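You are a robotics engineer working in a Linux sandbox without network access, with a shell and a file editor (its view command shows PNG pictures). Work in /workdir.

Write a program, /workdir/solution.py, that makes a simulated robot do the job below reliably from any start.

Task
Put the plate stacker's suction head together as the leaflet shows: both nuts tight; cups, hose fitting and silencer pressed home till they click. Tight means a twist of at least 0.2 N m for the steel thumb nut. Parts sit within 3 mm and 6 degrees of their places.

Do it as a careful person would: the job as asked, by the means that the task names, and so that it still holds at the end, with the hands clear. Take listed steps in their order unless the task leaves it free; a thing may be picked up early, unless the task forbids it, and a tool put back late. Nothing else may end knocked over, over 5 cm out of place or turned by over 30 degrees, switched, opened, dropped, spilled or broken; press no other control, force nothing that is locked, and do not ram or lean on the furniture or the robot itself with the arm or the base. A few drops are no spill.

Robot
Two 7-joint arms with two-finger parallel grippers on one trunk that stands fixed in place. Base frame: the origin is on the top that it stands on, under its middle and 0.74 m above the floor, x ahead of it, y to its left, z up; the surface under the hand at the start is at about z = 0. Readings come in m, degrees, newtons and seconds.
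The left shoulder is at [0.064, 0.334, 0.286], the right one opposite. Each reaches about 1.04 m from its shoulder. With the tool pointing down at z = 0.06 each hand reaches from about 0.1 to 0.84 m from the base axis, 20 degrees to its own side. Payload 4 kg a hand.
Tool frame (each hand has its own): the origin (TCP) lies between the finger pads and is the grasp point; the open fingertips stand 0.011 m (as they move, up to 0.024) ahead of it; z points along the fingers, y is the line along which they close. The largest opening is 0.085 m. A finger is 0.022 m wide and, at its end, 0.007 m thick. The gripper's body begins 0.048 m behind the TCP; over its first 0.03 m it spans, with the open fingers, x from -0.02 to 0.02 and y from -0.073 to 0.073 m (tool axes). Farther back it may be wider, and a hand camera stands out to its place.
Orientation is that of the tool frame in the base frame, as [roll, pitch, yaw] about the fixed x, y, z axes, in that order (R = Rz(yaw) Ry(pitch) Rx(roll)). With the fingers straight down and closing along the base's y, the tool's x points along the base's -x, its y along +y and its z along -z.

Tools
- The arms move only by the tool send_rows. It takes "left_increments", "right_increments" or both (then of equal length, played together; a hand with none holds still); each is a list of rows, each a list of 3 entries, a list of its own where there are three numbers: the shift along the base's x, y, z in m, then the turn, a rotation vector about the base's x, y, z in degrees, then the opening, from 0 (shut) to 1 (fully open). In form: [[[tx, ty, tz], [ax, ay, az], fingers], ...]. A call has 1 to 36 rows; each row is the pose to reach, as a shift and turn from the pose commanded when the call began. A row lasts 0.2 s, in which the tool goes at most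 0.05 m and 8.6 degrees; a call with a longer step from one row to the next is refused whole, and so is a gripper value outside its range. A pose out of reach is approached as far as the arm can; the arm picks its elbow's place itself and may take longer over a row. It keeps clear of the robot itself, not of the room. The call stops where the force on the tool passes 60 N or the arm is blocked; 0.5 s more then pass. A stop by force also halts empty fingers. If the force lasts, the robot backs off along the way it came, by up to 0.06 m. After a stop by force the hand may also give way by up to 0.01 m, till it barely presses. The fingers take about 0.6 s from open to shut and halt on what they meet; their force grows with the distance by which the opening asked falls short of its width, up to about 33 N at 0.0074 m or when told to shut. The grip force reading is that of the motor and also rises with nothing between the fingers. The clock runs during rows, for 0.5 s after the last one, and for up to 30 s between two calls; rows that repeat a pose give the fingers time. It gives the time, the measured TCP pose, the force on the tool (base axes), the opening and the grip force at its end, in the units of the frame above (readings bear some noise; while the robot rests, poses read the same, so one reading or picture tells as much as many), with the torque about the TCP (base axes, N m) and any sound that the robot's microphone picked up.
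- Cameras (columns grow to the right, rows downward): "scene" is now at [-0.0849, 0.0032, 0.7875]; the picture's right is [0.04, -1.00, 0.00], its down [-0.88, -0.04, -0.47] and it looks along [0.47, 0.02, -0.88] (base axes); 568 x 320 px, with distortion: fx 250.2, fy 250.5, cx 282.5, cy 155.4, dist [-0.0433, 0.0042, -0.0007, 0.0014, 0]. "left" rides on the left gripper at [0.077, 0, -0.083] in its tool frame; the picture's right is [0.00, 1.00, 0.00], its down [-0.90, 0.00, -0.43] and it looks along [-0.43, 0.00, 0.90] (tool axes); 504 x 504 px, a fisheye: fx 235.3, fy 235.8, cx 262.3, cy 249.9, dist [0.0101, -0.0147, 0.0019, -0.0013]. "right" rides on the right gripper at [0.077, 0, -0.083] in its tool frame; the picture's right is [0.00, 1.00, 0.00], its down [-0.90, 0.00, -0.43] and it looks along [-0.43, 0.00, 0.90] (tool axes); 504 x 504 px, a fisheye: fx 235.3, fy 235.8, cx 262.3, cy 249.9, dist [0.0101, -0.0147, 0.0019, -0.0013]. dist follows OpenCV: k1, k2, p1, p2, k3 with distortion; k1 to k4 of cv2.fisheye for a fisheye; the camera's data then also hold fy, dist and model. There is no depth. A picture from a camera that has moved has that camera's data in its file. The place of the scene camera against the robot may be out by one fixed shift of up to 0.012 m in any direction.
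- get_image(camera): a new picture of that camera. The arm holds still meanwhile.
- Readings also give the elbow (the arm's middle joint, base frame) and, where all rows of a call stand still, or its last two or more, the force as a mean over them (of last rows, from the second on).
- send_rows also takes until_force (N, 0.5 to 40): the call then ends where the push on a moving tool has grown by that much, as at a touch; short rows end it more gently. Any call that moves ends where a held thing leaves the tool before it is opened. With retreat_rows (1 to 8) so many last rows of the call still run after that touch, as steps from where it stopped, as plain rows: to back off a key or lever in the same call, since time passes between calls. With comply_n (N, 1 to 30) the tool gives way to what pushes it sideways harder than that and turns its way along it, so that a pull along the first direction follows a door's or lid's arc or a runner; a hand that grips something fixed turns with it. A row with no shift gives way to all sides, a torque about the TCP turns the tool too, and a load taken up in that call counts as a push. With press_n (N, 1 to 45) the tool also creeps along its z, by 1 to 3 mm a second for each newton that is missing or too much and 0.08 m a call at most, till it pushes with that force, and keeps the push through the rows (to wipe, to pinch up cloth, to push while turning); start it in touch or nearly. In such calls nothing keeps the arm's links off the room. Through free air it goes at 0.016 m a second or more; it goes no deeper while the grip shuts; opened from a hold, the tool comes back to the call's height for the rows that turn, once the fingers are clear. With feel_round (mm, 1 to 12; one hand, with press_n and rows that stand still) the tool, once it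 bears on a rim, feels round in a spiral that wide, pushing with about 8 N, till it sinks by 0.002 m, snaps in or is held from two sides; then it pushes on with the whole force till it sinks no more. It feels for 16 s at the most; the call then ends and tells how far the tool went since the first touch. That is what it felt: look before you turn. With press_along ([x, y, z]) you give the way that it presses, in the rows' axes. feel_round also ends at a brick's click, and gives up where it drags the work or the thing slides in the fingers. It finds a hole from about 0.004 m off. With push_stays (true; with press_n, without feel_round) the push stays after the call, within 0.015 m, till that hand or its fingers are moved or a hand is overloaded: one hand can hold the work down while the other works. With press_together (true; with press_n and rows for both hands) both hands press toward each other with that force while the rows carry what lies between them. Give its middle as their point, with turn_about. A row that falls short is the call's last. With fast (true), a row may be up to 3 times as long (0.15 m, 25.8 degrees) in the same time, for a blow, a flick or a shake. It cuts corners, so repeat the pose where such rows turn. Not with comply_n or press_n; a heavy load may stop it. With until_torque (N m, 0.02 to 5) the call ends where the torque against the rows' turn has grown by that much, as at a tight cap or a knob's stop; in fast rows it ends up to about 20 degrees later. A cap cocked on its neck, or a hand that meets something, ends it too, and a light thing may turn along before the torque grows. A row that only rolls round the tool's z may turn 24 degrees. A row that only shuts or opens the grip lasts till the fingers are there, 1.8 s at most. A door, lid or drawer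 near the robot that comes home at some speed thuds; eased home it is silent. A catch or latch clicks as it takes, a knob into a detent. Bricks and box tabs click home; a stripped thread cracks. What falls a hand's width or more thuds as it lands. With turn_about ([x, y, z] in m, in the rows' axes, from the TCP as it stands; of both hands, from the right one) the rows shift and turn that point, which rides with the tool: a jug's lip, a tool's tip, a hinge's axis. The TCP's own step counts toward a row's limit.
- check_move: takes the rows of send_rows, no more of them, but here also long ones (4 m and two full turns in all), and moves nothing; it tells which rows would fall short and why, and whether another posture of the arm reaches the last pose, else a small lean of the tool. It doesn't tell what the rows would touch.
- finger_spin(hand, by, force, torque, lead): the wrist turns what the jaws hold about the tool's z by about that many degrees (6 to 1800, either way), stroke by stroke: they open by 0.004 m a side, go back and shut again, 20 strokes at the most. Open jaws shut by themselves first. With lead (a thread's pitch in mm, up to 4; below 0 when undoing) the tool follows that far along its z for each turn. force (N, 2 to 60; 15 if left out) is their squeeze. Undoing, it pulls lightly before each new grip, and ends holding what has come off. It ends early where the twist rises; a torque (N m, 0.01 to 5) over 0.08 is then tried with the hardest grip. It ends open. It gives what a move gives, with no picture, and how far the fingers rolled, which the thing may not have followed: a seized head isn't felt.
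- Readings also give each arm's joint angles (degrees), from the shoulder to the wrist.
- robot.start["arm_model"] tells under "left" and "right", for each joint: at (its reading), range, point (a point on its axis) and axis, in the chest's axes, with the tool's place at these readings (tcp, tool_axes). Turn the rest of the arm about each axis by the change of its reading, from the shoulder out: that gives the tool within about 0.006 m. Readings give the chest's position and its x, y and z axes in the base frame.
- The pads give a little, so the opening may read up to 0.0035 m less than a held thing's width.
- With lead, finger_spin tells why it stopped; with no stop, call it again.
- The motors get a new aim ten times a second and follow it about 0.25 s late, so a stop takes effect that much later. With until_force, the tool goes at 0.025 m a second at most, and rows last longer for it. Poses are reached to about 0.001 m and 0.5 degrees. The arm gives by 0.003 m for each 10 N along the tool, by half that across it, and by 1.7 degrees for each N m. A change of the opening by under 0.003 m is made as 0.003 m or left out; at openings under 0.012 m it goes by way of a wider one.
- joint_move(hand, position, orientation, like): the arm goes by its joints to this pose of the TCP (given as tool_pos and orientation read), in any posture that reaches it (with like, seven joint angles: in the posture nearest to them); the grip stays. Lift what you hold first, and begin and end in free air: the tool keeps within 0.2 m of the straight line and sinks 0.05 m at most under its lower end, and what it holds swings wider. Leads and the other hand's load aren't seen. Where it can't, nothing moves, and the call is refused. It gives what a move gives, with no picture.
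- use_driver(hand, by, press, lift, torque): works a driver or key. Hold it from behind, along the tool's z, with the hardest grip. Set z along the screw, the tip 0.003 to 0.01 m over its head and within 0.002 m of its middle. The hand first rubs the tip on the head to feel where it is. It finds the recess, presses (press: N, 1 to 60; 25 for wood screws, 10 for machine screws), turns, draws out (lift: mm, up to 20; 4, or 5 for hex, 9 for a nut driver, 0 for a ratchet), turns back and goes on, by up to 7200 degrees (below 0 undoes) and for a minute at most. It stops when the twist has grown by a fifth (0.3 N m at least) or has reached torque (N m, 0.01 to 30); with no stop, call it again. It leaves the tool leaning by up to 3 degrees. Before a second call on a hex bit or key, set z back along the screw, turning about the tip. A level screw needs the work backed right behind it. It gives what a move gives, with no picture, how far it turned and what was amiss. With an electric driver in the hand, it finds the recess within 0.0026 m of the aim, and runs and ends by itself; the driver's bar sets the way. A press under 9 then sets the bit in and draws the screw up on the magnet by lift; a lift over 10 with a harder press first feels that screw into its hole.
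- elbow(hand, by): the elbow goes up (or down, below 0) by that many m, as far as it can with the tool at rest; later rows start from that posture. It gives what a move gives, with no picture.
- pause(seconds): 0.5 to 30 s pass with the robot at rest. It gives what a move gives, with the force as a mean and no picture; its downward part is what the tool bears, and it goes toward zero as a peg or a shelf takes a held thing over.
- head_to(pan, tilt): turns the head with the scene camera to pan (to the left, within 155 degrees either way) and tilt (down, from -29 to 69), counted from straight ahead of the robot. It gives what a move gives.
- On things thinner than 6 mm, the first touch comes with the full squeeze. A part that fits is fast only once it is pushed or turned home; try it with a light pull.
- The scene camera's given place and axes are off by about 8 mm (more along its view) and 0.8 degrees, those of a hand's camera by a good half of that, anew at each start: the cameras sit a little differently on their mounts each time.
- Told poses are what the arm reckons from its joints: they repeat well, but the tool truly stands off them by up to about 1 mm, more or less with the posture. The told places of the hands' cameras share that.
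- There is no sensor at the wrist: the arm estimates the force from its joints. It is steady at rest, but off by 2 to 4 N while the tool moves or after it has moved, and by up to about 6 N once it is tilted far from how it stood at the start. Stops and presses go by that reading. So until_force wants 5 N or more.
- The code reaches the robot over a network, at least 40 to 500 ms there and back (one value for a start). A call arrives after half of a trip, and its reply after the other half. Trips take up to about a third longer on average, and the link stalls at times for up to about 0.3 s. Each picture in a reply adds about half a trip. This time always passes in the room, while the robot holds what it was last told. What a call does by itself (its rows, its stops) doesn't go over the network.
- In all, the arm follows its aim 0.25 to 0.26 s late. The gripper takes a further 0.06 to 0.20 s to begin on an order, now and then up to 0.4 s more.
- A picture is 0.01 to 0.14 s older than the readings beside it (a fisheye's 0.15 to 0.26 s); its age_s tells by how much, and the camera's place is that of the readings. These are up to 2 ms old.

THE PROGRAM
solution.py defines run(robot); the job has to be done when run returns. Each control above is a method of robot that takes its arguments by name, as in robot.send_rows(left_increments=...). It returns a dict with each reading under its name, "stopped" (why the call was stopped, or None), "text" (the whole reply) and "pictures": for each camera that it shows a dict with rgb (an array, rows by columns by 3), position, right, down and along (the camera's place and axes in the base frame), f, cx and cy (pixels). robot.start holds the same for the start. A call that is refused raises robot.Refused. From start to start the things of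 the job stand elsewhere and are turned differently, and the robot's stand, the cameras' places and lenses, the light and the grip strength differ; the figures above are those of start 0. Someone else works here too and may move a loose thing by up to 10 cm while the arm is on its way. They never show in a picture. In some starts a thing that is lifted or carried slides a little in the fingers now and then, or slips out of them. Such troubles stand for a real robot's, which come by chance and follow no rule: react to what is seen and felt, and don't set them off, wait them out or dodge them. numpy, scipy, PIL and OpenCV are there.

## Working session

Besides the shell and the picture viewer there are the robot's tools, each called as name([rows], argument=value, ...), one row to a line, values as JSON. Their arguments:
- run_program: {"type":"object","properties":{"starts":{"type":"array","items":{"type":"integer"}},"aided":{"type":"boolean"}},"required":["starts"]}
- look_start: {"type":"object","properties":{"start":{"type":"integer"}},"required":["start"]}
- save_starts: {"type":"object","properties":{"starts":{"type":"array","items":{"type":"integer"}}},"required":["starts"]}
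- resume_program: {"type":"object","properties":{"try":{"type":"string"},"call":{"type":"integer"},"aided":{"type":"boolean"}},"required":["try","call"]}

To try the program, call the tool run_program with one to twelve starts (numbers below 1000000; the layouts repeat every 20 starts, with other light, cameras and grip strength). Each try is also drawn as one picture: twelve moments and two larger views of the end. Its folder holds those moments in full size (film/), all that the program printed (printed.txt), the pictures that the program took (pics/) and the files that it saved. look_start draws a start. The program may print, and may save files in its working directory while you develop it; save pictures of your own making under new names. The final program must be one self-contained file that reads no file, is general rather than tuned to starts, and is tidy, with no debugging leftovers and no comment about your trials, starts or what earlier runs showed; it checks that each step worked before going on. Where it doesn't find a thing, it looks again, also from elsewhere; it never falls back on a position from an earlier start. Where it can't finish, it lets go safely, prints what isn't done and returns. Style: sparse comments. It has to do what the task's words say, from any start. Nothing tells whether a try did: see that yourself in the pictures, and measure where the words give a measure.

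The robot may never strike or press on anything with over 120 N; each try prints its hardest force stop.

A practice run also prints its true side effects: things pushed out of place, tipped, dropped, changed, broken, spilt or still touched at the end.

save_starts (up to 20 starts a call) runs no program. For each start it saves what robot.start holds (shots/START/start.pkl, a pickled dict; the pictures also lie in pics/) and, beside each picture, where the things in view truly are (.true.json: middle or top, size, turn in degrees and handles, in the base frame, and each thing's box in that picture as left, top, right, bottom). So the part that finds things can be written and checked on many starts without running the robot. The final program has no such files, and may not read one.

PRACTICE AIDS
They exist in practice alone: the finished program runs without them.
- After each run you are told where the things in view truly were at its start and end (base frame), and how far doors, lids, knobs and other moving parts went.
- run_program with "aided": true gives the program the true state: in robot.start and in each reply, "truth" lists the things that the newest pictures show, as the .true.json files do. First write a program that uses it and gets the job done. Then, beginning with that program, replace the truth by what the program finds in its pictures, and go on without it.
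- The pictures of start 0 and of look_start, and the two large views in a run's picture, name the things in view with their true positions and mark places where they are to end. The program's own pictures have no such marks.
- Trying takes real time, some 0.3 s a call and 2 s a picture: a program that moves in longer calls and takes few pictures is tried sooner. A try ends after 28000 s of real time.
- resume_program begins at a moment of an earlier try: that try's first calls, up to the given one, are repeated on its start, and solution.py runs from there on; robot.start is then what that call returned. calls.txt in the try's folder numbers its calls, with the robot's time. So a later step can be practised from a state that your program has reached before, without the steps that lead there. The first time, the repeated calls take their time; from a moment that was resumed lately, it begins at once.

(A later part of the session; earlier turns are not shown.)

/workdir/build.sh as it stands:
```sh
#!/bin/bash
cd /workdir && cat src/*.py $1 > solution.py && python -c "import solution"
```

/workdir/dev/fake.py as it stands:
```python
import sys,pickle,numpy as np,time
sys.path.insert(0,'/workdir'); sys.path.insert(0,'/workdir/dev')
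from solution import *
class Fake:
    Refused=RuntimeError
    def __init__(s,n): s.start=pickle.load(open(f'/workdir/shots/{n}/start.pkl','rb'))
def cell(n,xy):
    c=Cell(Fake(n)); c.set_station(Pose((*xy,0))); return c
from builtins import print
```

```bash
cd /workdir; cat src/i_steps.py dev/log_main.py dev/brief.py dev/kp.py
```

```text
# ---------------------------------------------------------------- the steps of the leaflet

class Seat:
    """Where a part goes, in the station's frame.

    Its foot passes the height rim, comes to rest at stop when it is lowered, and is at home at foot.
    """

    def __init__(self, kind, place, rim, foot, stop=None):
        self.kind, self.home = kind, Pose((*place, foot), about_z(90))
        self.pose = Pose((*place, stop or foot), about_z(90))
        self.depth = rim - self.pose.p[2]
        self.rise = self.depth + 0.03


SEATS = [
    Seat(FILTER, (0, 0), BAR_TOP, 0.028),
    *[Seat(BUSH, place, BAR_TOP, 0.029) for place in BORES],
    *[Seat(STEM, place, 0.061, 0.035) for place in BORES],
    Seat(PLATE, (0, 0), 0.1, PLATE_SEAT),
    *[Seat(NUT, place, STUD_TOP, PLATE_TOP, 0.08) for place in STUDS],
    *[Seat(CUP, place, 0.1, 0.091) for place in BORES],
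    Seat(FITTING, AIR_IN, BAR_TOP, 0.0395),
    Seat(SILENCER, EXHAUST, BAR_TOP, 0.0395),
]
CLICKING = (CUP, FITTING, SILENCER)
PITCH = 1.25
TWIST = 0.45
PLAY = 0.0035
TRIES = 20


class Job(Cell):
    """Takes the parts to their seats one by one, and sorts out what goes wrong on the way."""

    def __init__(self, robot):
        super().__init__(robot)
        self.taken_at, self.attempt = None, Pose()

    def begin(self):
        for _ in range(3):
            try:
                return self.survey()
            except Trouble as trouble:
                print(f'survey: {trouble}')
                self.recover()
        raise Trouble('the station could not be measured')

    def fit(self, seat):
        near = self.station(seat.pose.p)
        if seat.kind is PLATE:
            self.plate.fixed = False
        for _ in range(TRIES):
            try:
                plan = self.approach(seat, near)
                near = plan.place.part.p
                if plan.aim == 'drag':
                    self.drag(plan)
                    continue
                self.grip(plan, seat.kind)
                if plan.aim == 'seat':
                    return self.insert(plan, seat)
                self.set_down(plan.arm, plan.place)
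            except Trouble as trouble:
                print(f'{seat.kind.name}: {trouble}')
                self.failed.append(self.attempt)
                near = next((arm.pose.p for arm in self.arms if not arm.parked), near)
                self.recover()
                if self.dropped_in(seat, near):
                    return None
        raise Trouble(f'the {seat.kind.name} could not be fitted')

    def recover(self):
        """Lifts the hand clear and puts back what it still holds."""
        self.views = []
        for arm in self.arms:
            with contextlib.suppress(Trouble):
                if not arm.parked:
                    arm.rise(0.04)
                if arm.held:
                    self.set_down(arm, self.taken_at)
            with contextlib.suppress(Trouble):
                if arm.held:
                    arm.descend(arm.goal.shifted(-arm.goal.p[2] * EZ), 6)
                    self.release(arm, arm.width + 0.008 + 2 * arm.held.kind.give)

    def dropped_in(self, seat, near):
        """Looks over the place of a mishap; where the part is in its seat all the same, it is finished there."""
        part = Part(seat.kind, self.station * seat.home, True)
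        view = self.look_at(near * (1, 1, 0), 0.25)
        if view and np.linalg.norm((near - part.middle)[:2]) < 0.06:
            heights = np.arange(0, seat.pose.p[2] - seat.home.p[2] + 0.001, 0.0035)
            if any(shows_at(view, Part(seat.kind, part.pose.shifted(z * EZ)), self.scenery(self.loose())) for z in heights):
                self.parts = [p for p in self.parts if p.fixed or np.linalg.norm((p.middle - part.middle)[:2]) > 0.012]
                with contextlib.suppress(Trouble):
                    if seat.kind is NUT:
                        self.retighten(part)
                    self.push_home(part)
        return part.fixed

    def choose(self, seat, near):
        """A part for the seat and a plan for it; one that seems out of the fingers' reach gets a closer look."""
        self.search(seat.kind, near)
        for part in sorted(self.loose(seat.kind), key=lambda part: np.linalg.norm(part.middle - self.station.p)):
            plan = Planner(self, part).best(seat)
            if not plan and self.look_at(part.middle, 0.2, [view.cam.p for view in self.views[:2]]):
                part = self.measured(seat.kind, part.middle)
                plan = Planner(self, part).best(seat)
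            if plan:
                return plan, part
            self.parts.remove(part)
        raise Trouble('none was found that can be taken')

    def measured(self, kind, place):
        part = next((part for part in self.loose(kind) if np.linalg.norm(part.middle - place) < 0.012), None)
        if not part:
            raise Trouble('it is not where it was seen')
        part.sure = True
        measure(self.views, part, [other for other in self.loose() if other is not part], self.scenery([part]))
        return part

    def hover(self, arm, stance):
        self.attempt = stance.tool
        if not arm.held and arm.width > stance.opening + 0.003:
            arm.set_width(stance.opening)
        self.travel(arm, stance.q)
        if not arm.held and arm.width < stance.opening - 0.001:
            arm.set_width(stance.opening)

    def approach(self, seat, near):
        """Goes over a part, measures it from close by and plans anew."""
        plan, part = self.choose(seat, near)
        for _ in range(3):
            arm = plan.arm
            self.hover(arm, plan.pick)
            self.observe(self.look(arm))
            part = self.measured(seat.kind, part.middle)
            plan = Planner(self, part).best(seat)
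            if not plan:
                self.parts.remove(part)
                raise Trouble('there is no way to take it')
            if plan.arm is arm and np.abs(plan.pick.q - arm.q).max() < 0.6:
                break
        self.hover(plan.arm, plan.pick)
        self.parts.remove(part)
        return plan

    def drag(self, plan):
        arm, start, end = plan.arm, plan.pick.tool, plan.place.tool
        arm.line(start.shifted(0.03 * EZ), 0.012)
        if abs(arm.descend(start.shifted(-0.007 * EZ)) - 0.005) > 0.004:
            raise Trouble('the fingertips did not meet its top')
        end = Pose(np.r_[end.p[:2], arm.pose.p[2] - 0.0015], end.R)
        arm.line(end.shifted((start.p - end.p) * (1, 1, 0)))
        arm.line(end, 0.004, until_force=25)
        arm.rise(HOVER)
        self.views = []

    def grip(self, plan, kind):
        arm, stance, grasp = plan.arm, plan.pick, plan.grasp
        arm.line(stance.tool.shifted(0.03 * EZ), 0.012)
        if arm.descend(stance.tool, 10) > 0.002:
            raise Trouble('the fingers met something on the way down')
        arm.line(stance.tool, hold=1)
        arm.set_width(0)
        if not 0.75 * grasp.width - 0.002 - kind.give < arm.width < grasp.width + 0.003:
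            arm.set_width(stance.opening)
            raise Trouble('the fingers did not close on it')
        arm.held, self.taken_at = Part(kind, grasp.tool.inv()), stance
        arm.rise(HOVER)

    def release(self, arm, opening):
        arm.held = None
        arm.set_width(opening)
        arm.rise(HOVER)

    def set_down(self, arm, stance):
        part = Part(arm.held.kind, stance.part)
        self.hover(arm, stance)
        arm.line(stance.tool.shifted(0.03 * EZ), 0.012)
        arm.descend(stance.tool.shifted(-0.002 * EZ), 6)
        self.release(arm, stance.opening)
        self.parts.append(part)
        self.views = []

    def insert(self, plan, seat):
        arm, kind, short = plan.arm, seat.kind, plan.grasp.short
        self.hover(arm, plan.place)
        view = self.look(arm)
        view.robot += [shape.placed(arm.pose) for shape in arm.held.shapes()]
        tool = plan.place.tool.shifted(bar_offset(view, self.station, self.scenery()))
        arm.snapped = False
        left = self.lower(arm, tool, seat.depth - short)
        if left > PLAY and (kind is PLATE or seat.depth - short - left < 0.008):
            arm.rise(seat.depth)
            raise Trouble('it did not go in')
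        for force in (12, 18, 24, 30) if kind in CLICKING and not short else ():
            if not arm.snapped:
                arm.press(force)
        if kind is NUT:
            self.tighten(arm, arm.pose.shifted(-0.001 * EZ))
        self.release(arm, plan.place.opening)
        part = Part(kind, self.station * seat.home, True)
        seen = shows_at(self.look(arm), part, self.scenery())
        if seen and (arm.snapped if kind in CLICKING else left < PLAY):
            part.fixed = True
            self.parts.append(part)
        else:
            self.push_home(part, arm.snapped)

    def lower(self, arm, tool, depth):
        """Lowers the held part, feeling for the hole where it bears early. Returns how much of the way is left."""
        arm.line(tool.shifted((depth + 0.012) * EZ), 0.01, hold=1)
        for reach in (4, 4, 8):
            below = Pose(np.r_[arm.goal.p[:2], tool.p[2] - 0.002], tool.R)
            if arm.descend(below) < PLAY + 0.002 or arm.snapped:
                break
            arm.press(10, feel_round=reach)
        return 0.0 if arm.snapped else arm.pose.p[2] - tool.p[2]

    def tighten(self, arm, tool):
        """Spins the nut down till the twist has risen twice running. The hand creeps, so it is set back between calls."""
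        lowest, rises = PLATE_TOP + 0.0055 + fingertip(NUT.width), 0
        arm.held = None
        for _ in range(12):
            reply = arm.call('finger_spin', None, hand=arm.side, by=720, lead=PITCH, torque=TWIST)
            rises = rises + 1 if 'twist' in str(reply['stopped']) else 0
            arm.set_width(NUT.width + 0.012)
            if rises == 2:
                return
            tool.p[2] = max(lowest, tool.p[2] - abs(reply['fingers rolled']) / 360 * PITCH * MM)
            arm.line(tool, 0.004)
        raise Trouble('it does not get tight')

    def retighten(self, part):
        arm, stance = self.over(part, Grasp(tool_at(attitude(), 0.006, NUT.width, 0, 0), NUT.width), 0.006)
        if arm.descend(stance.tool) > 0.002:
            raise Trouble('the fingers met something on the way down')
        self.tighten(arm, arm.pose)
        arm.rise(HOVER)

    def over(self, part, grasp, margin):
        """Brings a hand close over a part in its seat."""
        arm, stance = best_hand(self, free_stances(grasp, rolled(part.kind, part.pose), self.scenery(), (margin,)))
        if not stance:
            raise Trouble('its top is out of reach')
        self.hover(arm, stance)
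        arm.line(stance.tool.shifted(0.03 * EZ), 0.012)
        return arm, stance

    def push_home(self, part, clicked=False):
        """Presses on the top of a part in its seat with the shut fingers, and feels whether it is at its height."""
        arm, stance = self.over(part, Grasp(tool_at(attitude(), part.kind.length, 0.0, 0, 0), 0.0), 0.0)
        arm.snapped = clicked or part.kind not in CLICKING
        height = arm.descend(stance.tool.shifted(-0.006 * EZ)) - 0.006
        for force in (14, 22, 30, 38):
            if -PLAY < height and (not arm.snapped or height > 0.002 and force < 20):
                arm.press(force)
                height = arm.pose.p[2] - stance.tool.p[2]
        arm.rise(HOVER + max(0.0, -height))
        if height < -PLAY:
            raise Trouble('it is not in its seat')
        self.parts.append(part)
        if height > 0.0025 or not arm.snapped and height > 0.0008:
            part.pose = part.pose.shifted(height * EZ)
            raise Trouble('it does not go home')
        part.fixed = True


def run(robot):
    job, left = Job(robot), list(SEATS)
    try:
        job.begin()
        while left:
            job.fit(left[0])
            left.pop(0)
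    except Trouble as trouble:
        print(f'Stopped: {trouble}.')
        job.recover()
    for arm in job.arms:
        with contextlib.suppress(Trouble):
            job.park(arm)
    print('Not done: ' + ', '.join(seat.kind.name for seat in left) + '.' if left else 'The suction head is assembled.')


NAMES = {'hose fitting': FITTING, 'dust filter': FILTER, 'guide bush': BUSH, 'plunger stem': STEM, 'steel thumb nut': NUT, 'suction cup': CUP, 'keeper plate': PLATE, 'silencer': SILENCER}
import time as _t, pickle as _p, builtins as _b, traceback as _tb
_log = []
def L(*a): _log.append(' '.join(str(x) for x in a))
def print(*a): L('!!', *a); _short.append(' '.join(str(x) for x in a))
_short = []
def mm(v): return np.round(np.asarray(v) * 1e3, 1).tolist()
_S = dict(n=0, truth=None, pics=0, keep=[])
def _wrap(owner, name, after):
    f = owner[name] if isinstance(owner, dict) else getattr(owner, name)
    def g(*a, **k):
        r = f(*a, **k); after(r, *a, **k); return r
    if isinstance(owner, dict): owner[name] = g
    else: setattr(owner, name, g)
def _call(r, arm, control, aim, **k):
    _S['n'] += 1
    extra = {x: str(r[x])[-150:].split('; the commanded')[0].replace('the force on the tool changed by as much as was asked', 'F') if x != 'stopped' else str(r[x]).split('; the commanded')[0].replace('the force on the tool changed by as much as was asked', 'F')[:200] for x in r if not x.startswith(('stopped ', 'left_', 'right_', 'chest', 'head')) and x not in ('pictures', 'truth', 'text', 't') and 'joints allow' not in x and r[x]}
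    opts = {x: v for x, v in k.items() if x not in ('hand', 'position', 'orientation', 'like', 'press_along') and 'increments' not in x}
    if control != 'joint_move' or extra:
        L(f"  c{_S['n']} t{r['t']:.0f} {arm.side[0]} {control[:9]} {opts or ''} p{mm(arm.pose.p - _S['job'].station.p) if _S['job'].station else ''} F{arm.force.round(0).tolist()} w{arm.width * 1e3:.1f}", extra or '')
_wrap(Arm, 'call', _call)
def _near(kind, p):
    t = [x for x in _S['truth'] or [] if NAMES.get(x['name']) is kind]
    if not t: return ''
    x = min(t, key=lambda x: np.linalg.norm(p - x['centre']))
    return f"truth-belief {mm(x['centre'] - p)} tilt {x['tilt']}"
def _look(v, job, arm):
    L(f"  c{_S['n']} pic {_S['pics']} {arm.side}")
    if arm.held:
        p = Part(arm.held.kind, arm.pose * arm.held.pose); L('   in hand', _near(p.kind, p.middle))
    _S['keep'].append(dict(picture=_S['picture'], truth=_S['truth'], pic=_S['pics'], cam=(v.cam.p, v.cam.R), tool=(v.tool.p, v.tool.R), width=v.width,
        robot=[(s.pose.p, s.pose.R, s.half, s.round) for s in v.robot], held=arm.held and (arm.held.kind.name, arm.held.pose.p, arm.held.pose.R),
        station=job.station and (job.station.p, job.station.R), parts=[(p.kind.name, p.pose.p, p.pose.R, p.fixed) for p in job.parts]))
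_wrap(Cell, 'look', _look)
_wrap(globals(), 'measure', lambda r, views, part, *a: L('   measured', part.kind.name, mm(part.middle - _S['job'].station.p), 'tilt', round(angle(part.pose.axis, EZ)), 'share', round(r, 2), _near(part.kind, part.middle)))
_wrap(Planner, 'best', lambda r, planner, seat: L('   plan', r and f"{r.arm.side} {r.aim} tilt {angle(r.grasp.tool.axis, -EZ):.0f} short {r.grasp.short * 1e3:.1f} low {r.grasp.low * 1e3:.1f} open {r.pick.opening * 1e3:.0f} cost {r.cost:.1f}" + (f' onward {r.onward:.1f} to {mm(r.place.part.p - planner.cell.station.p)} {r.place.part.axis.round(1)}' if r.aim != 'seat' else '')))
_wrap(globals(), 'bar_offset', lambda r, *a: np.abs(r).max() > 0.001 and L('   bar offset', mm(r)))
def _shows(r, view, part, shapes):
    t = Part(part.kind, part.pose); share = refine([view], t, np.r_[0.0007, 0.0007, 0.002, np.radians([1, 1, 0.3])], shapes, (2.5, 1.5))
    L('   shows', r, round(share, 2), mm(t.middle - part.middle), _near(part.kind, part.middle))
_wrap(globals(), 'shows_at', _shows)
_wrap(Job, 'lower', lambda r, *a: L('   left', mm(r)))
_wrap(Job, 'survey', lambda r, job: L('station', mm(job.station.p), [mm(a.bias) for a in job.arms], collections.Counter(p.kind.name for p in job.parts)))
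_fit = Job.fit
def _fit2(job, seat):
    L('==', seat.kind.name, mm(seat.pose.p), 'cpu', round(_t.process_time())); return _fit(job, seat)
Job.fit = _fit2
_init = Job.__init__
def _init2(job, robot):
    _S['job'] = job; _init(job, robot)
Job.__init__ = _init2
_run = run
def run(robot):
    class Proxy:
        def __getattr__(s, k): return getattr(robot, k)
        def get_image(s, camera):
            r = robot.get_image(camera=camera); _S['n'] += 1; _S['pics'] += 1
            _S['truth'], _S['picture'] = r.get('truth'), r['pictures'][camera]; return r
    t = _t.time()
    try: _run(Proxy())
    except Exception: print(_tb.format_exc())
    finally:
        open('log.txt', 'w').write('\n'.join(_log) + '\n')
        for k in _S['keep']: k['picture'] = {a: b for a, b in k['picture'].items()}
        _p.dump(_S['keep'], open('keep.pkl', 'wb'))
        _b.print('\n'.join(_short[-12:]), '| t', round(max(a.reply['t'] for a in _S['job'].arms)), 'calls', _S['n'], 'real', round(_t.time() - t), 'cpu', round(_t.process_time()))
import sys,re
f=sys.argv[1]; a=sys.argv[2] if len(sys.argv)>2 else 'station'; n=int(sys.argv[3]) if len(sys.argv)>3 else 400
L=open(f'/workdir/runs/{f}/log.txt').read().split('\n'); i=next(k for k,l in enumerate(L) if re.search(a,l)); out=[]; last=''
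for l in L[i:]:
    if re.match(r'  c\d+ t\d+ . send_rows  p.* w[\d.]+ $',l) or ' pic ' in l: continue
    if "'until_force': 10" in l and 'stopped' not in l: continue
    if l.startswith('   plan') and l[:32]==last: continue
    if l.startswith('   plan'): last=l[:32]
    if l.startswith('=='): last=''
    l=l.replace('truth-belief','T').replace('send_rows ','').replace("'stopped': ",'').replace(' (right hand)','').replace(' (left hand)','').replace('stopped in ','').replace(', ',' ').replace('.0 ',' ').replace('.0]',']').replace("'",'')
    out.append(l[:170].strip())
print('\n'.join(out[:n]))
import sys; sys.path.insert(0,'/workdir/dev')
from fake import *
K={k.name:k for k in (FILTER,BUSH,STEM,NUT,CUP,FITTING,SILENCER,PLATE)}
def keep(run): return {k['pic']:k for k in pickle.load(open(f'/workdir/runs/{run}/keep.pkl','rb'))}
def view_of(k):
    w=View(k['picture'],Pose(*k['cam']),Pose(*k['tool']),k['width'],[Shape(Pose(p,R),h,round=r) for p,R,h,r in k['robot']]); w.raw=k['picture']['rgb']; w.truth=k['truth']; return w
def job_of(run,k):
    c=Job(Fake(int(run.split('start')[1])%20)); c.set_station(Pose(*k['station'])); c.leaflet=leaflet_shapes(c.station*Pose((0.22,0,0)))
    for n,p,R,f in k['parts']:
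        c.parts.append(Part(K[n],Pose(p,R))); c.parts[-1].fixed=f
    for a in c.arms:
        a.q=np.radians([85*np.sign(a.chain.foot[1])*a.chain.signs[0],0,0,100,0,80,0]); a.told=a.aim=a.chain.pose(a.q); a.parked=True
    return c
def overlay(w,parts,scale=1,colour=(0,255,0),im=None,shapes=()):
    im=cv2.resize(np.ascontiguousarray(w.raw),None,fx=scale,fy=scale,interpolation=cv2.INTER_CUBIC) if im is None else im
    for p in parts:
        pts,_=part_edges(w,p.kind,p.pose,shapes)
        for u in w.project(p.pose(pts)): cv2.circle(im,tuple(int(a) for a in (u+.5)*scale),1,colour,-1)
    return im
def cut(im,w,point,scale,half):
    u=((w.project(point)+.5)*scale).astype(int); im=np.pad(im,((half,half),(half,half),(0,0))); return im[u[1]:u[1]+2*half,u[0]:u[0]+2*half][::-1,::-1]
def save(ims,cols):
    from PIL import Image
    ims=list(ims); ims+=[ims[0]*0]*(-len(ims)%cols)
    Image.fromarray(np.vstack([np.hstack(ims[i:i+cols]) for i in range(0,len(ims),cols)])).save('/tmp/m.png')
```

```bash
cd /workdir; ./build.sh dev/log_main.py; wc -l solution.py; df -h /workdir | tail -1; du -sh runs
```

```text
1939 solution.py
/dev/vda        252G  3.3G   78G   4% /
1.8G	runs
```

run_program(starts=[1,2,3,5,7,12,18,19,6,8,11,14], aided=true)

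```text
start 1: the program ran to its end; ended at 1356 s after 510 calls; force stops 0; side effects: none; picture: runs/020_start1/film.png
truly, at the start (base frame, m): guide bush middle [0.112, 0.015, 0.016], turned -148.0 degrees; plunger stem middle [0.294, 0.103, 0.039], turned -90.0 degrees; guide bush middle [0.166, -0.242, 0.016], turned 144.0 degrees; plunger stem middle [0.294, 0.061, 0.039], turned -90.0 degrees; guide bush middle [0.248, 0.175, 0.016], turned -37.0 degrees; plunger stem middle [0.294, 0.019, 0.039], turned -90.0 degrees; guide bush middle [0.387, -0.179, 0.016], turned -23.0 degrees; plunger stem middle [0.294, -0.023, 0.039], turned -90.0 degrees; dust filter middle [0.471, -0.493, 0.019], turned -94.0 degrees; keeper plate middle [0.39, 0.02, 0.015], turned -90.0 degrees; suction cup middle [0.26, -0.455, 0.031], turned -96.0 degrees; suction cup middle [0.248, -0.499, 0.031], turned -90.0 degrees; suction cup middle [0.248, -0.541, 0.031], turned -90.0 degrees; suction cup middle [0.248, -0.583, 0.031], turned -90.0 degrees; steel thumb nut middle [0.484, -0.419, 0.008], turned -74.0 degrees; steel thumb nut middle [0.276, -0.666, 0.008], turned 83.0 degrees
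truly, at the end (base frame, m): guide bush middle [0.307, -0.204, 0.045], turned 174.0 degrees; plunger stem middle [0.273, -0.203, 0.068], turned -120.0 degrees; plunger stem middle [0.308, -0.276, 0.068], turned -120.0 degrees; plunger stem middle [0.308, -0.204, 0.068], turned -120.0 degrees; keeper plate middle [0.29, -0.239, 0.069], turned -90.0 degrees; suction cup middle [0.308, -0.204, 0.102], turned 11.0 degrees; suction cup middle [0.308, -0.276, 0.102], turned -90.0 degrees; suction cup middle [0.273, -0.203, 0.102], turned 15.0 degrees; suction cup middle [0.273, -0.276, 0.102], turned 60.0 degrees; steel thumb nut middle [0.29, -0.162, 0.08], turned -1.0 degrees; steel thumb nut middle [0.29, -0.318, 0.08], turned 86.0 degrees; hose fitting middle [0.29, -0.121, 0.058], turned -67.0 degrees; silencer middle [0.29, -0.359, 0.062], turned -60.0 degrees; small positive plate middle [0.305, 0.727, 0.058], turned 90.0 degrees; red bus bar middle [0.21, 0.78, 0.008], turned -90.0 degrees; small positive plate middle [0.305, 0.764, 0.058], turned -90.0 degrees
guide bush: the fingers did not close on it
The suction head is assembled. | t 1356 calls 509 real 1421 cpu 77

start 2: the program ran to its end; ended at 1414 s after 472 calls; force stops 0; side effects: none; picture: runs/020_start2/film.png
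truly, at the start (base frame, m): guide bush middle [0.337, 0.045, 0.024], turned -88.0 degrees; plunger stem middle [0.294, 0.403, 0.039], turned -90.0 degrees; guide bush middle [0.381, 0.147, 0.016], turned -7.0 degrees; plunger stem middle [0.294, 0.361, 0.039], turned -90.0 degrees; guide bush middle [0.072, 0.227, 0.016], turned 50.0 degrees; plunger stem middle [0.294, 0.319, 0.039], turned -90.0 degrees; guide bush middle [0.181, 0.236, 0.016], turned 77.0 degrees; plunger stem middle [0.294, 0.277, 0.039], turned -90.0 degrees; dust filter middle [0.144, -0.224, 0.019], turned 153.0 degrees; keeper plate middle [0.39, 0.32, 0.015], turned -90.0 degrees; suction cup middle [0.248, -0.157, 0.031], turned -90.0 degrees; suction cup middle [0.248, -0.199, 0.031], turned -90.0 degrees; suction cup middle [0.248, -0.241, 0.031], turned -90.0 degrees; suction cup middle [0.264, -0.284, 0.031], turned -91.0 degrees; steel thumb nut middle [0.444, -0.254, 0.008], turned -159.0 degrees; steel thumb nut middle [0.09, -0.234, 0.008], turned 47.0 degrees
truly, at the end (base frame, m): guide bush middle [0.307, 0.024, 0.045], turned -54.0 degrees; plunger stem middle [0.307, 0.024, 0.068], turned -45.0 degrees; plunger stem middle [0.308, 0.096, 0.068], turned -60.0 degrees; keeper plate middle [0.29, 0.059, 0.069], turned -91.0 degrees; suction cup middle [0.308, 0.096, 0.102], turned -90.0 degrees; suction cup middle [0.307, 0.024, 0.102], turned -90.0 degrees; suction cup middle [0.274, 0.095, 0.102], turned -45.0 degrees; suction cup middle [0.272, 0.024, 0.102], turned -121.0 degrees; steel thumb nut middle [0.29, -0.018, 0.08], turned 108.0 degrees; steel thumb nut middle [0.29, 0.138, 0.08], turned -83.0 degrees; hose fitting middle [0.29, 0.179, 0.058], turned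 67.0 degrees; silencer middle [0.29, -0.059, 0.062], turned -75.0 degrees
The suction head is assembled. | t 1413 calls 471 real 1526 cpu 55

start 3: the program ran to its end; ended at 1299 s after 504 calls; force stops 0; side effects: none; picture: runs/020_start3/film.png
truly, at the start (base frame, m): guide bush middle [0.153, 0.022, 0.016], turned -80.0 degrees; plunger stem middle [0.294, 0.203, 0.039], turned -90.0 degrees; guide bush middle [0.168, -0.078, 0.016], turned 171.0 degrees; plunger stem middle [0.294, 0.161, 0.039], turned -90.0 degrees; guide bush middle [0.433, -0.036, 0.016], turned 55.0 degrees; plunger stem middle [0.294, 0.119, 0.039], turned -90.0 degrees; guide bush middle [0.337, -0.016, 0.024], turned 82.0 degrees; plunger stem middle [0.294, 0.077, 0.039], turned -90.0 degrees; dust filter middle [0.167, -0.196, 0.019], turned 36.0 degrees; keeper plate middle [0.39, 0.12, 0.015], turned -90.0 degrees; suction cup middle [0.248, -0.357, 0.031], turned -90.0 degrees; suction cup middle [0.248, -0.399, 0.031], turned -90.0 degrees; suction cup middle [0.248, -0.441, 0.031], turned -90.0 degrees; suction cup middle [0.248, -0.483, 0.031], turned -90.0 degrees; steel thumb nut middle [0.462, -0.103, 0.008], turned 102.0 degrees; steel thumb nut middle [0.36, -0.405, 0.008], turned 124.0 degrees
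truly, at the end (base frame, m): keeper plate middle [0.289, -0.14, 0.069], turned -90.0 degrees; suction cup middle [0.307, -0.105, 0.102], turned -135.0 degrees; suction cup middle [0.307, -0.177, 0.102], turned -90.0 degrees; suction cup middle [0.273, -0.105, 0.102], turned -180.0 degrees; suction cup middle [0.272, -0.177, 0.102], turned 60.0 degrees; steel thumb nut middle [0.29, -0.062, 0.08], turned 78.0 degrees; steel thumb nut middle [0.29, -0.218, 0.08], turned 118.0 degrees; hose fitting middle [0.29, -0.021, 0.058], turned 97.0 degrees; silencer middle [0.29, -0.259, 0.062], turned -154.0 degrees
dust filter: it is not where it was seen
The suction head is assembled. | t 1299 calls 504 real 1436 cpu 74

start 5: the program ran to its end; ended at 1624 s after 490 calls; force stops 0; side effects: none; picture: runs/020_start5/film.png
truly, at the start (base frame, m): guide bush middle [0.189, 0.161, 0.016], turned -175.0 degrees; plunger stem middle [0.294, 0.403, 0.039], turned -90.0 degrees; guide bush middle [0.332, 0.464, 0.016], turned 125.0 degrees; plunger stem middle [0.294, 0.361, 0.039], turned -90.0 degrees; guide bush middle [0.373, 0.122, 0.016], turned -31.0 degrees; plunger stem middle [0.294, 0.319, 0.039], turned -90.0 degrees; guide bush middle [0.379, 0.191, 0.016], turned 37.0 degrees; plunger stem middle [0.294, 0.277, 0.039], turned -90.0 degrees; dust filter middle [0.482, -0.187, 0.019], turned 21.0 degrees; keeper plate middle [0.39, 0.32, 0.015], turned -90.0 degrees; suction cup middle [0.248, -0.157, 0.031], turned -90.0 degrees; suction cup middle [0.248, -0.199, 0.031], turned -90.0 degrees; suction cup middle [0.248, -0.241, 0.031], turned -90.0 degrees; suction cup middle [0.248, -0.283, 0.031], turned -90.0 degrees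; steel thumb nut middle [0.478, 0.073, 0.008], turned -40.0 degrees; steel thumb nut middle [0.406, -0.027, 0.008], turned -64.0 degrees
truly, at the end (base frame, m): plunger stem middle [0.273, 0.024, 0.068], turned -120.0 degrees; guide bush middle [0.273, 0.024, 0.045], turned -26.0 degrees; plunger stem middle [0.273, 0.096, 0.068], turned -45.0 degrees; keeper plate middle [0.29, 0.06, 0.069], turned -90.0 degrees; suction cup middle [0.307, 0.095, 0.102], turned -45.0 degrees; suction cup middle [0.307, 0.024, 0.102], turned -45.0 degrees; suction cup middle [0.273, 0.096, 0.102], turned -135.0 degrees; suction cup middle [0.273, 0.024, 0.102], turned -45.0 degrees; steel thumb nut middle [0.29, -0.018, 0.08], turned -66.0 degrees; steel thumb nut middle [0.29, 0.138, 0.08], turned -116.0 degrees; hose fitting middle [0.29, 0.179, 0.058], turned 67.0 degrees; silencer middle [0.29, -0.059, 0.062], turned -105.0 degrees
The suction head is assembled. | t 1624 calls 488 real 1728 cpu 52

start 7: the program ran to its end; ended at 8686 s after 2504 calls; force stops 0; side effects: none; picture: runs/020_start7/film.png
truly, at the start (base frame, m): guide bush middle [0.12, -0.14, 0.009], turned 109.0 degrees; plunger stem middle [0.194, 0.103, 0.039], turned -90.0 degrees; guide bush middle [-0.005, -0.084, 0.016], turned 87.0 degrees; plunger stem middle [0.194, 0.061, 0.039], turned -90.0 degrees; guide bush middle [0.141, -0.219, 0.024], turned -82.0 degrees; plunger stem middle [0.194, 0.019, 0.039], turned -90.0 degrees; guide bush middle [0.054, -0.195, 0.016], turned -111.0 degrees; plunger stem middle [0.194, -0.023, 0.039], turned -90.0 degrees; dust filter middle [0.324, -0.168, 0.019], turned 149.0 degrees; keeper plate middle [0.29, 0.02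, 0.015], turned -90.0 degrees; suction cup middle [0.166, -0.455, 0.031], turned -92.0 degrees; suction cup middle [0.148, -0.499, 0.031], turned -90.0 degrees; suction cup middle [0.148, -0.541, 0.031], turned -90.0 degrees; suction cup middle [0.162, -0.586, 0.031], turned -86.0 degrees; steel thumb nut middle [-0.009, -0.229, 0.008], turned 27.0 degrees; steel thumb nut middle [0.059, -0.588, 0.008], turned -114.0 degrees
truly, at the end (base frame, m): guide bush middle [0.208, -0.276, 0.045], turned 158.0 degrees; plunger stem middle [0.173, -0.276, 0.068], turned -60.0 degrees; plunger stem middle [0.173, -0.204, 0.068], turned -135.0 degrees; guide bush middle [0.207, -0.204, 0.045], turned -52.0 degrees; plunger stem middle [0.207, -0.276, 0.068], turned -150.0 degrees; plunger stem middle [0.207, -0.205, 0.068], turned -119.0 degrees; keeper plate middle [0.189, -0.241, 0.07], turned -90.0 degrees; suction cup middle [0.166, -0.455, 0.031], turned -92.0 degrees; suction cup middle [0.148, -0.499, 0.031], turned -90.0 degrees; suction cup middle [0.148, -0.541, 0.031], turned -90.0 degrees; suction cup middle [0.162, -0.586, 0.031], turned -86.0 degrees; steel thumb nut middle [0.19, -0.162, 0.08], turned -119.0 degrees; steel thumb nut middle [0.19, -0.317, 0.08], turned -113.0 degrees; hose fitting middle [0.287, -0.424, 0.008], turned -95.0 degrees; silencer middle [0.315, -0.565, 0.009], turned 106.0 degrees; red bus bar middle [0.11, 0.78, 0.008], turned -90.0 degrees
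thumb nut: it is not where it was seen
thumb nut: none was found that can be taken
thumb nut: it is not where it was seen
thumb nut: it is not where it was seen
thumb nut: it is not where it was seen
thumb nut: it is not where it was seen
thumb nut: it is not where it was seen
thumb nut: it is not where it was seen
thumb nut: it is not where it was seen
thumb nut: it is not where it was seen
Stopped: the thumb nut could not be fitted.
Not done: thumb nut, suction cup, suction cup, suction cup, suction cup, hose fitting, silencer. | t 8686 calls 2500 real 7627 cpu 654

start 12: the program ran to its end; ended at 11838 s after 1373 calls; force stops 2, the hardest at 84 N; side effects: none; picture: runs/020_start12/film.png
truly, at the start (base frame, m): guide bush middle [0.167, 0.268, 0.016], turned -122.0 degrees; plunger stem middle [0.294, 0.303, 0.039], turned -90.0 degrees; guide bush middle [0.159, 0.165, 0.016], turned -128.0 degrees; plunger stem middle [0.294, 0.261, 0.039], turned -90.0 degrees; guide bush middle [0.448, 0.4, 0.016], turned 133.0 degrees; plunger stem middle [0.294, 0.219, 0.039], turned -90.0 degrees; guide bush middle [0.402, -0.002, 0.016], turned -92.0 degrees; plunger stem middle [0.294, 0.177, 0.039], turned -90.0 degrees; dust filter middle [0.195, -0.093, 0.019], turned -38.0 degrees; keeper plate middle [0.39, 0.22, 0.015], turned -90.0 degrees; suction cup middle [0.248, -0.257, 0.031], turned -90.0 degrees; suction cup middle [0.248, -0.299, 0.031], turned -90.0 degrees; suction cup middle [0.248, -0.341, 0.031], turned -90.0 degrees; suction cup middle [0.248, -0.383, 0.031], turned -90.0 degrees; steel thumb nut middle [0.383, -0.137, 0.008], turned 171.0 degrees; steel thumb nut middle [0.457, -0.222, 0.008], turned -39.0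 degrees
truly, at the end (base frame, m): 
thumb nut: it did not go in
thumb nut: it did not go in
thumb nut: it did not go in
thumb nut: stopped (right hand): the force on the tool passed its limit at 74 N (the readings are from after the stop); the commanded pose is now the measured one
thumb nut: it slipped out of the fingers
thumb nut: it slipped out of the fingers
thumb nut: it did not go in
thumb nut: it did not go in
thumb nut: it did not go in
thumb nut: it did not go in
Stopped: the thumb nut could not be fitted.
Not done: thumb nut, thumb nut, suction cup, suction cup, suction cup, suction cup, hose fitting, silencer. | t 11838 calls 1367 real 9488 cpu 255

start 18: the program ran to its end; ended at 1661 s after 583 calls; force stops 0; side effects: none; picture: runs/020_start18/film.png
truly, at the start (base frame, m): guide bush middle [0.057, 0.579, 0.016], turned 154.0 degrees; plunger stem middle [0.244, 0.553, 0.039], turned -90.0 degrees; guide bush middle [0.515, 0.428, 0.016], turned -5.0 degrees; plunger stem middle [0.244, 0.511, 0.039], turned -90.0 degrees; guide bush middle [0.119, 0.219, 0.016], turned -118.0 degrees; plunger stem middle [0.244, 0.469, 0.039], turned -90.0 degrees; guide bush middle [0.114, 0.162, 0.016], turned -18.0 degrees; plunger stem middle [0.244, 0.427, 0.039], turned -90.0 degrees; dust filter middle [0.077, 0.048, 0.019], turned 0.0 degrees; keeper plate middle [0.34, 0.47, 0.015], turned -90.0 degrees; suction cup middle [0.198, -0.007, 0.031], turned -90.0 degrees; suction cup middle [0.198, -0.049, 0.031], turned -90.0 degrees; suction cup middle [0.198, -0.091, 0.031], turned -90.0 degrees; suction cup middle [0.222, -0.135, 0.031], turned -83.0 degrees; steel thumb nut middle [0.117, -0.166, 0.008], turned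 21.0 degrees; steel thumb nut middle [0.305, -0.113, 0.008], turned -171.0 degrees
truly, at the end (base frame, m): plunger stem middle [0.223, 0.175, 0.068], turned -90.0 degrees; plunger stem middle [0.223, 0.247, 0.068], turned -89.0 degrees; plunger stem middle [0.257, 0.246, 0.068], turned -135.0 degrees; keeper plate middle [0.239, 0.21, 0.069], turned 90.0 degrees; suction cup middle [0.257, 0.246, 0.102], turned -75.0 degrees; suction cup middle [0.257, 0.174, 0.102], turned -30.0 degrees; suction cup middle [0.223, 0.247, 0.102], turned -165.0 degrees; suction cup middle [0.223, 0.175, 0.102], turned -128.0 degrees; steel thumb nut middle [0.24, 0.132, 0.08], turned -2.0 degrees; steel thumb nut middle [0.24, 0.288, 0.08], turned 134.0 degrees; hose fitting middle [0.24, 0.329, 0.058], turned 99.0 degrees; silencer middle [0.24, 0.091, 0.062], turned -60.0 degrees
guide bush: the fingers did not close on it
plunger stem: there is no way to take it
hose fitting: it is not where it was seen
hose fitting: it did not go in
The suction head is assembled. | t 1661 calls 580 real 1835 cpu 85

start 19: the program ran to its end; ended at 1377 s after 476 calls; force stops 0; side effects: none; picture: runs/020_start19/film.png
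truly, at the start (base frame, m): guide bush middle [0.306, -0.093, 0.024], turned 84.0 degrees; plunger stem middle [0.294, 0.103, 0.039], turned -90.0 degrees; guide bush middle [0.102, -0.158, 0.016], turned 100.0 degrees; plunger stem middle [0.294, 0.061, 0.039], turned -90.0 degrees; guide bush middle [0.104, 0.093, 0.016], turned -83.0 degrees; plunger stem middle [0.294, 0.019, 0.039], turned -90.0 degrees; guide bush middle [0.176, -0.089, 0.016], turned 0.0 degrees; plunger stem middle [0.294, -0.023, 0.039], turned -90.0 degrees; dust filter middle [0.194, -0.704, 0.019], turned 109.0 degrees; keeper plate middle [0.39, 0.02, 0.015], turned -90.0 degrees; suction cup middle [0.248, -0.457, 0.031], turned -90.0 degrees; suction cup middle [0.248, -0.499, 0.031], turned -90.0 degrees; suction cup middle [0.248, -0.541, 0.031], turned -90.0 degrees; suction cup middle [0.248, -0.583, 0.031], turned -90.0 degrees; steel thumb nut middle [0.189, -0.37, 0.008], turned 20.0 degrees; steel thumb nut middle [0.177, -0.61, 0.008], turned 153.0 degrees
truly, at the end (base frame, m): guide bush middle [0.307, -0.204, 0.045], turned 69.0 degrees; plunger stem middle [0.273, -0.276, 0.068], turned -180.0 degrees; plunger stem middle [0.273, -0.204, 0.068], turned -150.0 degrees; plunger stem middle [0.307, -0.276, 0.068], turned -165.0 degrees; guide bush middle [0.306, -0.276, 0.045], turned 8.0 degrees; plunger stem middle [0.307, -0.204, 0.068], turned -135.0 degrees; keeper plate middle [0.289, -0.24, 0.069], turned -90.0 degrees; suction cup middle [0.307, -0.276, 0.102], turned -15.0 degrees; suction cup middle [0.307, -0.204, 0.102], turned 45.0 degrees; suction cup middle [0.273, -0.204, 0.102], turned 15.0 degrees; suction cup middle [0.273, -0.276, 0.102],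 turned -30.0 degrees; steel thumb nut middle [0.29, -0.162, 0.08], turned -24.0 degrees; steel thumb nut middle [0.29, -0.318, 0.08], turned 132.0 degrees; hose fitting middle [0.29, -0.121, 0.058], turned 67.0 degrees; silencer middle [0.29, -0.359, 0.062], turned -43.0 degrees; red bus bar middle [0.21, 0.78, 0.008], turned -90.0 degrees
The suction head is assembled. | t 1377 calls 476 real 1482 cpu 61

start 6: the program ran to its end; ended at 1336 s after 448 calls; force stops 0; side effects: none; picture: runs/020_start6/film.png
truly, at the start (base frame, m): guide bush middle [0.283, 0.258, 0.016], turned -139.0 degrees; plunger stem middle [0.244, 0.353, 0.039], turned -90.0 degrees; guide bush middle [0.118, 0.25, 0.016], turned 117.0 degrees; plunger stem middle [0.244, 0.311, 0.039], turned -90.0 degrees; guide bush middle [0.093, 0.013, 0.016], turned 117.0 degrees; plunger stem middle [0.244, 0.269, 0.039], turned -90.0 degrees; guide bush middle [0.435, 0.202, 0.016], turned 124.0 degrees; plunger stem middle [0.244, 0.227, 0.039], turned -90.0 degrees; dust filter middle [0.358, -0.248, 0.019], turned -53.0 degrees; keeper plate middle [0.34, 0.27, 0.015], turned -90.0 degrees; suction cup middle [0.198, -0.207, 0.031], turned -90.0 degrees; suction cup middle [0.198, -0.249, 0.031], turned -90.0 degrees; suction cup middle [0.198, -0.291, 0.031], turned -90.0 degrees; suction cup middle [0.198, -0.333, 0.031], turned -90.0 degrees; steel thumb nut middle [0.147, -0.386, 0.008], turned 85.0 degrees; steel thumb nut middle [0.381, -0.079, 0.008], turned 139.0 degrees
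truly, at the end (base frame, m): plunger stem middle [0.223, -0.026, 0.068], turned -180.0 degrees; plunger stem middle [0.257, -0.026, 0.068], turned -150.0 degrees; keeper plate middle [0.24, 0.011, 0.069], turned -91.0 degrees; suction cup middle [0.257, 0.046, 0.102], turned -90.0 degrees; suction cup middle [0.257, -0.026, 0.102], turned -75.0 degrees; suction cup middle [0.223, 0.046, 0.102], turned -135.0 degrees; suction cup middle [0.223, -0.026, 0.102], turned -120.0 degrees; steel thumb nut middle [0.24, -0.068, 0.08], turned 130.0 degrees; steel thumb nut middle [0.24, 0.088, 0.08], turned 113.0 degrees; hose fitting middle [0.24, 0.129, 0.058], turned 67.0 degrees; silencer middle [0.24, -0.109, 0.062], turned -75.0 degrees
The suction head is assembled. | t 1336 calls 448 real 1423 cpu 66

start 8: the program ran to its end; ended at 1241 s after 428 calls; force stops 0; side effects: none; picture: runs/020_start8/film.png
truly, at the start (base frame, m): guide bush middle [0.039, 0.211, 0.016], turned 52.0 degrees; plunger stem middle [0.244, 0.353, 0.039], turned -90.0 degrees; guide bush middle [0.371, 0.088, 0.016], turned 144.0 degrees; plunger stem middle [0.244, 0.311, 0.039], turned -90.0 degrees; guide bush middle [0.13, 0.043, 0.016], turned 36.0 degrees; plunger stem middle [0.244, 0.269, 0.039], turned -90.0 degrees; guide bush middle [0.32, 0.058, 0.016], turned -145.0 degrees; plunger stem middle [0.244, 0.227, 0.039], turned -90.0 degrees; dust filter middle [0.331, -0.102, 0.019], turned 153.0 degrees; keeper plate middle [0.34, 0.27, 0.015], turned -90.0 degrees; suction cup middle [0.198, -0.207, 0.031], turned -90.0 degrees; suction cup middle [0.198, -0.249, 0.031], turned -90.0 degrees; suction cup middle [0.198, -0.291, 0.031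], turned -90.0 degrees; suction cup middle [0.198, -0.333, 0.031], turned -90.0 degrees; steel thumb nut middle [0.479, -0.347, 0.008], turned -76.0 degrees; steel thumb nut middle [0.317, -0.266, 0.008], turned -156.0 degrees
truly, at the end (base frame, m): plunger stem middle [0.223, -0.026, 0.068], turned -35.0 degrees; guide bush middle [0.257, -0.026, 0.045], turned -24.0 degrees; plunger stem middle [0.257, -0.026, 0.068], turned -60.0 degrees; guide bush middle [0.257, 0.046, 0.045], turned -129.0 degrees; plunger stem middle [0.257, 0.046, 0.068], turned -75.0 degrees; keeper plate middle [0.24, 0.011, 0.069], turned -91.0 degrees; suction cup middle [0.257, 0.046, 0.102], turned -105.0 degrees; suction cup middle [0.257, -0.026, 0.102], turned -105.0 degrees; suction cup middle [0.223, 0.046, 0.102], turned -140.0 degrees; suction cup middle [0.223, -0.026, 0.102], turned -86.0 degrees; steel thumb nut middle [0.24, -0.068, 0.08], turned -6.0 degrees; steel thumb nut middle [0.24, 0.088, 0.08], turned 180.0 degrees; hose fitting middle [0.24, 0.129, 0.058], turned 68.0 degrees; silencer middle [0.24, -0.109, 0.062], turned -30.0 degrees
The suction head is assembled. | t 1240 calls 428 real 1366 cpu 50

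start 11: the program ran to its end; ended at 2368 s after 1014 calls; force stops 0; side effects: none; picture: runs/020_start11/film.png
truly, at the start (base frame, m): guide bush middle [0.058, 0.255, 0.016], turned 179.0 degrees; plunger stem middle [0.244, 0.353, 0.039], turned -90.0 degrees; guide bush middle [0.309, 0.05, 0.009], turned -88.0 degrees; plunger stem middle [0.244, 0.311, 0.039], turned -90.0 degrees; guide bush middle [0.143, 0.12, 0.016], turned -44.0 degrees; plunger stem middle [0.244, 0.269, 0.039], turned -90.0 degrees; guide bush middle [0.42, 0.114, 0.016], turned -135.0 degrees; plunger stem middle [0.244, 0.227, 0.039], turned -90.0 degrees; dust filter middle [0.049, -0.245, 0.019], turned -127.0 degrees; keeper plate middle [0.34, 0.27, 0.015], turned -90.0 degrees; suction cup middle [0.198, -0.207, 0.031], turned -90.0 degrees; suction cup middle [0.198, -0.249, 0.031], turned -90.0 degrees; suction cup middle [0.198, -0.291, 0.031], turned -90.0 degrees; suction cup middle [0.198, -0.333, 0.031], turned -90.0 degrees; steel thumb nut middle [0.392, -0.012, 0.008], turned 166.0 degrees; steel thumb nut middle [0.403, -0.338, 0.008], turned -130.0 degrees
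truly, at the end (base frame, m): guide bush middle [0.223, -0.026, 0.045], turned -157.0 degrees; plunger stem middle [0.223, 0.046, 0.068], turned -75.0 degrees; plunger stem middle [0.241, 0.045, 0.063], turned 0.0 degrees; plunger stem middle [0.257, -0.026, 0.068], turned -135.0 degrees; plunger stem middle [0.258, 0.045, 0.068], turned -105.0 degrees; dust filter middle [0.241, 0.01, 0.047], turned -82.0 degrees; keeper plate middle [0.395, 0.281, 0.009], turned -89.0 degrees; suction cup middle [0.198, -0.207, 0.031], turned -90.0 degrees; suction cup middle [0.198, -0.249, 0.031], turned -90.0 degrees; suction cup middle [0.198, -0.291, 0.031], turned -90.0 degrees; suction cup middle [0.198, -0.333, 0.031], turned -90.0 degrees; steel thumb nut middle [0.392, -0.012, 0.008], turned 166.0 degrees; steel thumb nut middle [0.403, -0.338, 0.008], turned -130.0 degrees; hose fitting middle [0.39, -0.238, 0.008], turned -102.0 degrees; silencer middle [0.362, -0.185, 0.009], turned -38.0 degrees
plunger stem: the fingertips did not meet its top
plunger stem: there is no way to take it
plunger stem: the fingertips did not meet its top
plunger stem: it is not where it was seen
plunger stem: the fingertips did not meet its top
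plunger stem: it is not where it was seen
plunger stem: it is not where it was seen
plunger stem: the fingers did not close on it
plunger stem: it is not where it was seen
plunger stem: none was found that can be taken
Stopped: the plunger stem could not be fitted.
Not done: plunger stem, keeper plate, thumb nut, thumb nut, suction cup, suction cup, suction cup, suction cup, hose fitting, silencer. | t 2368 calls 1002 real 2569 cpu 395

start 14: the program ran to its end; ended at 1553 s after 554 calls; force stops 1, the hardest at 60 N; side effects: none; picture: runs/020_start14/film.png
truly, at the start (base frame, m): guide bush middle [0.124, -0.096, 0.016], turned 55.0 degrees; plunger stem middle [0.294, 0.203, 0.039], turned -90.0 degrees; guide bush middle [0.185, -0.085, 0.016], turned 101.0 degrees; plunger stem middle [0.294, 0.161, 0.039], turned -90.0 degrees; guide bush middle [0.208, 0.319, 0.016], turned 106.0 degrees; plunger stem middle [0.294, 0.119, 0.039], turned -90.0 degrees; guide bush middle [0.446, 0.224, 0.016], turned -96.0 degrees; plunger stem middle [0.294, 0.077, 0.039], turned -90.0 degrees; dust filter middle [0.204, -0.416, 0.019], turned 51.0 degrees; keeper plate middle [0.39, 0.12, 0.015], turned -90.0 degrees; suction cup middle [0.248, -0.357, 0.031], turned -90.0 degrees; suction cup middle [0.248, -0.399, 0.031], turned -90.0 degrees; suction cup middle [0.248, -0.441, 0.031], turned -90.0 degrees; suction cup middle [0.248, -0.483, 0.031], turned -90.0 degrees; steel thumb nut middle [0.06, -0.469, 0.008], turned -89.0 degrees; steel thumb nut middle [0.417, -0.265, 0.008], turned 173.0 degrees
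truly, at the end (base frame, m): guide bush middle [0.307, -0.176, 0.045], turned -35.0 degrees; guide bush middle [0.307, -0.103, 0.045], turned 101.0 degrees; plunger stem middle [0.273, -0.104, 0.068], turned -151.0 degrees; plunger stem middle [0.307, -0.176, 0.068], turned -150.0 degrees; plunger stem middle [0.307, -0.104, 0.068], turned -120.0 degrees; keeper plate middle [0.29, -0.139, 0.069], turned -90.0 degrees; suction cup middle [0.307, -0.104, 0.102], turned -135.0 degrees; suction cup middle [0.307, -0.176, 0.102], turned -180.0 degrees; suction cup middle [0.273, -0.104, 0.102], turned 180.0 degrees; suction cup middle [0.273, -0.176, 0.102], turned -15.0 degrees; steel thumb nut middle [0.29, -0.218, 0.08], turned 10.0 degrees; steel thumb nut middle [0.29, -0.062, 0.08], turned 145.0 degrees; hose fitting middle [0.29, -0.021, 0.058], turned 67.0 degrees; silencer middle [0.29, -0.259, 0.062], turned -27.0 degrees
hose fitting: there is no clear way for the right arm
hose fitting: there is no clear way for the right arm
The suction head is assembled. | t 1553 calls 553 real 1669 cpu 88
```

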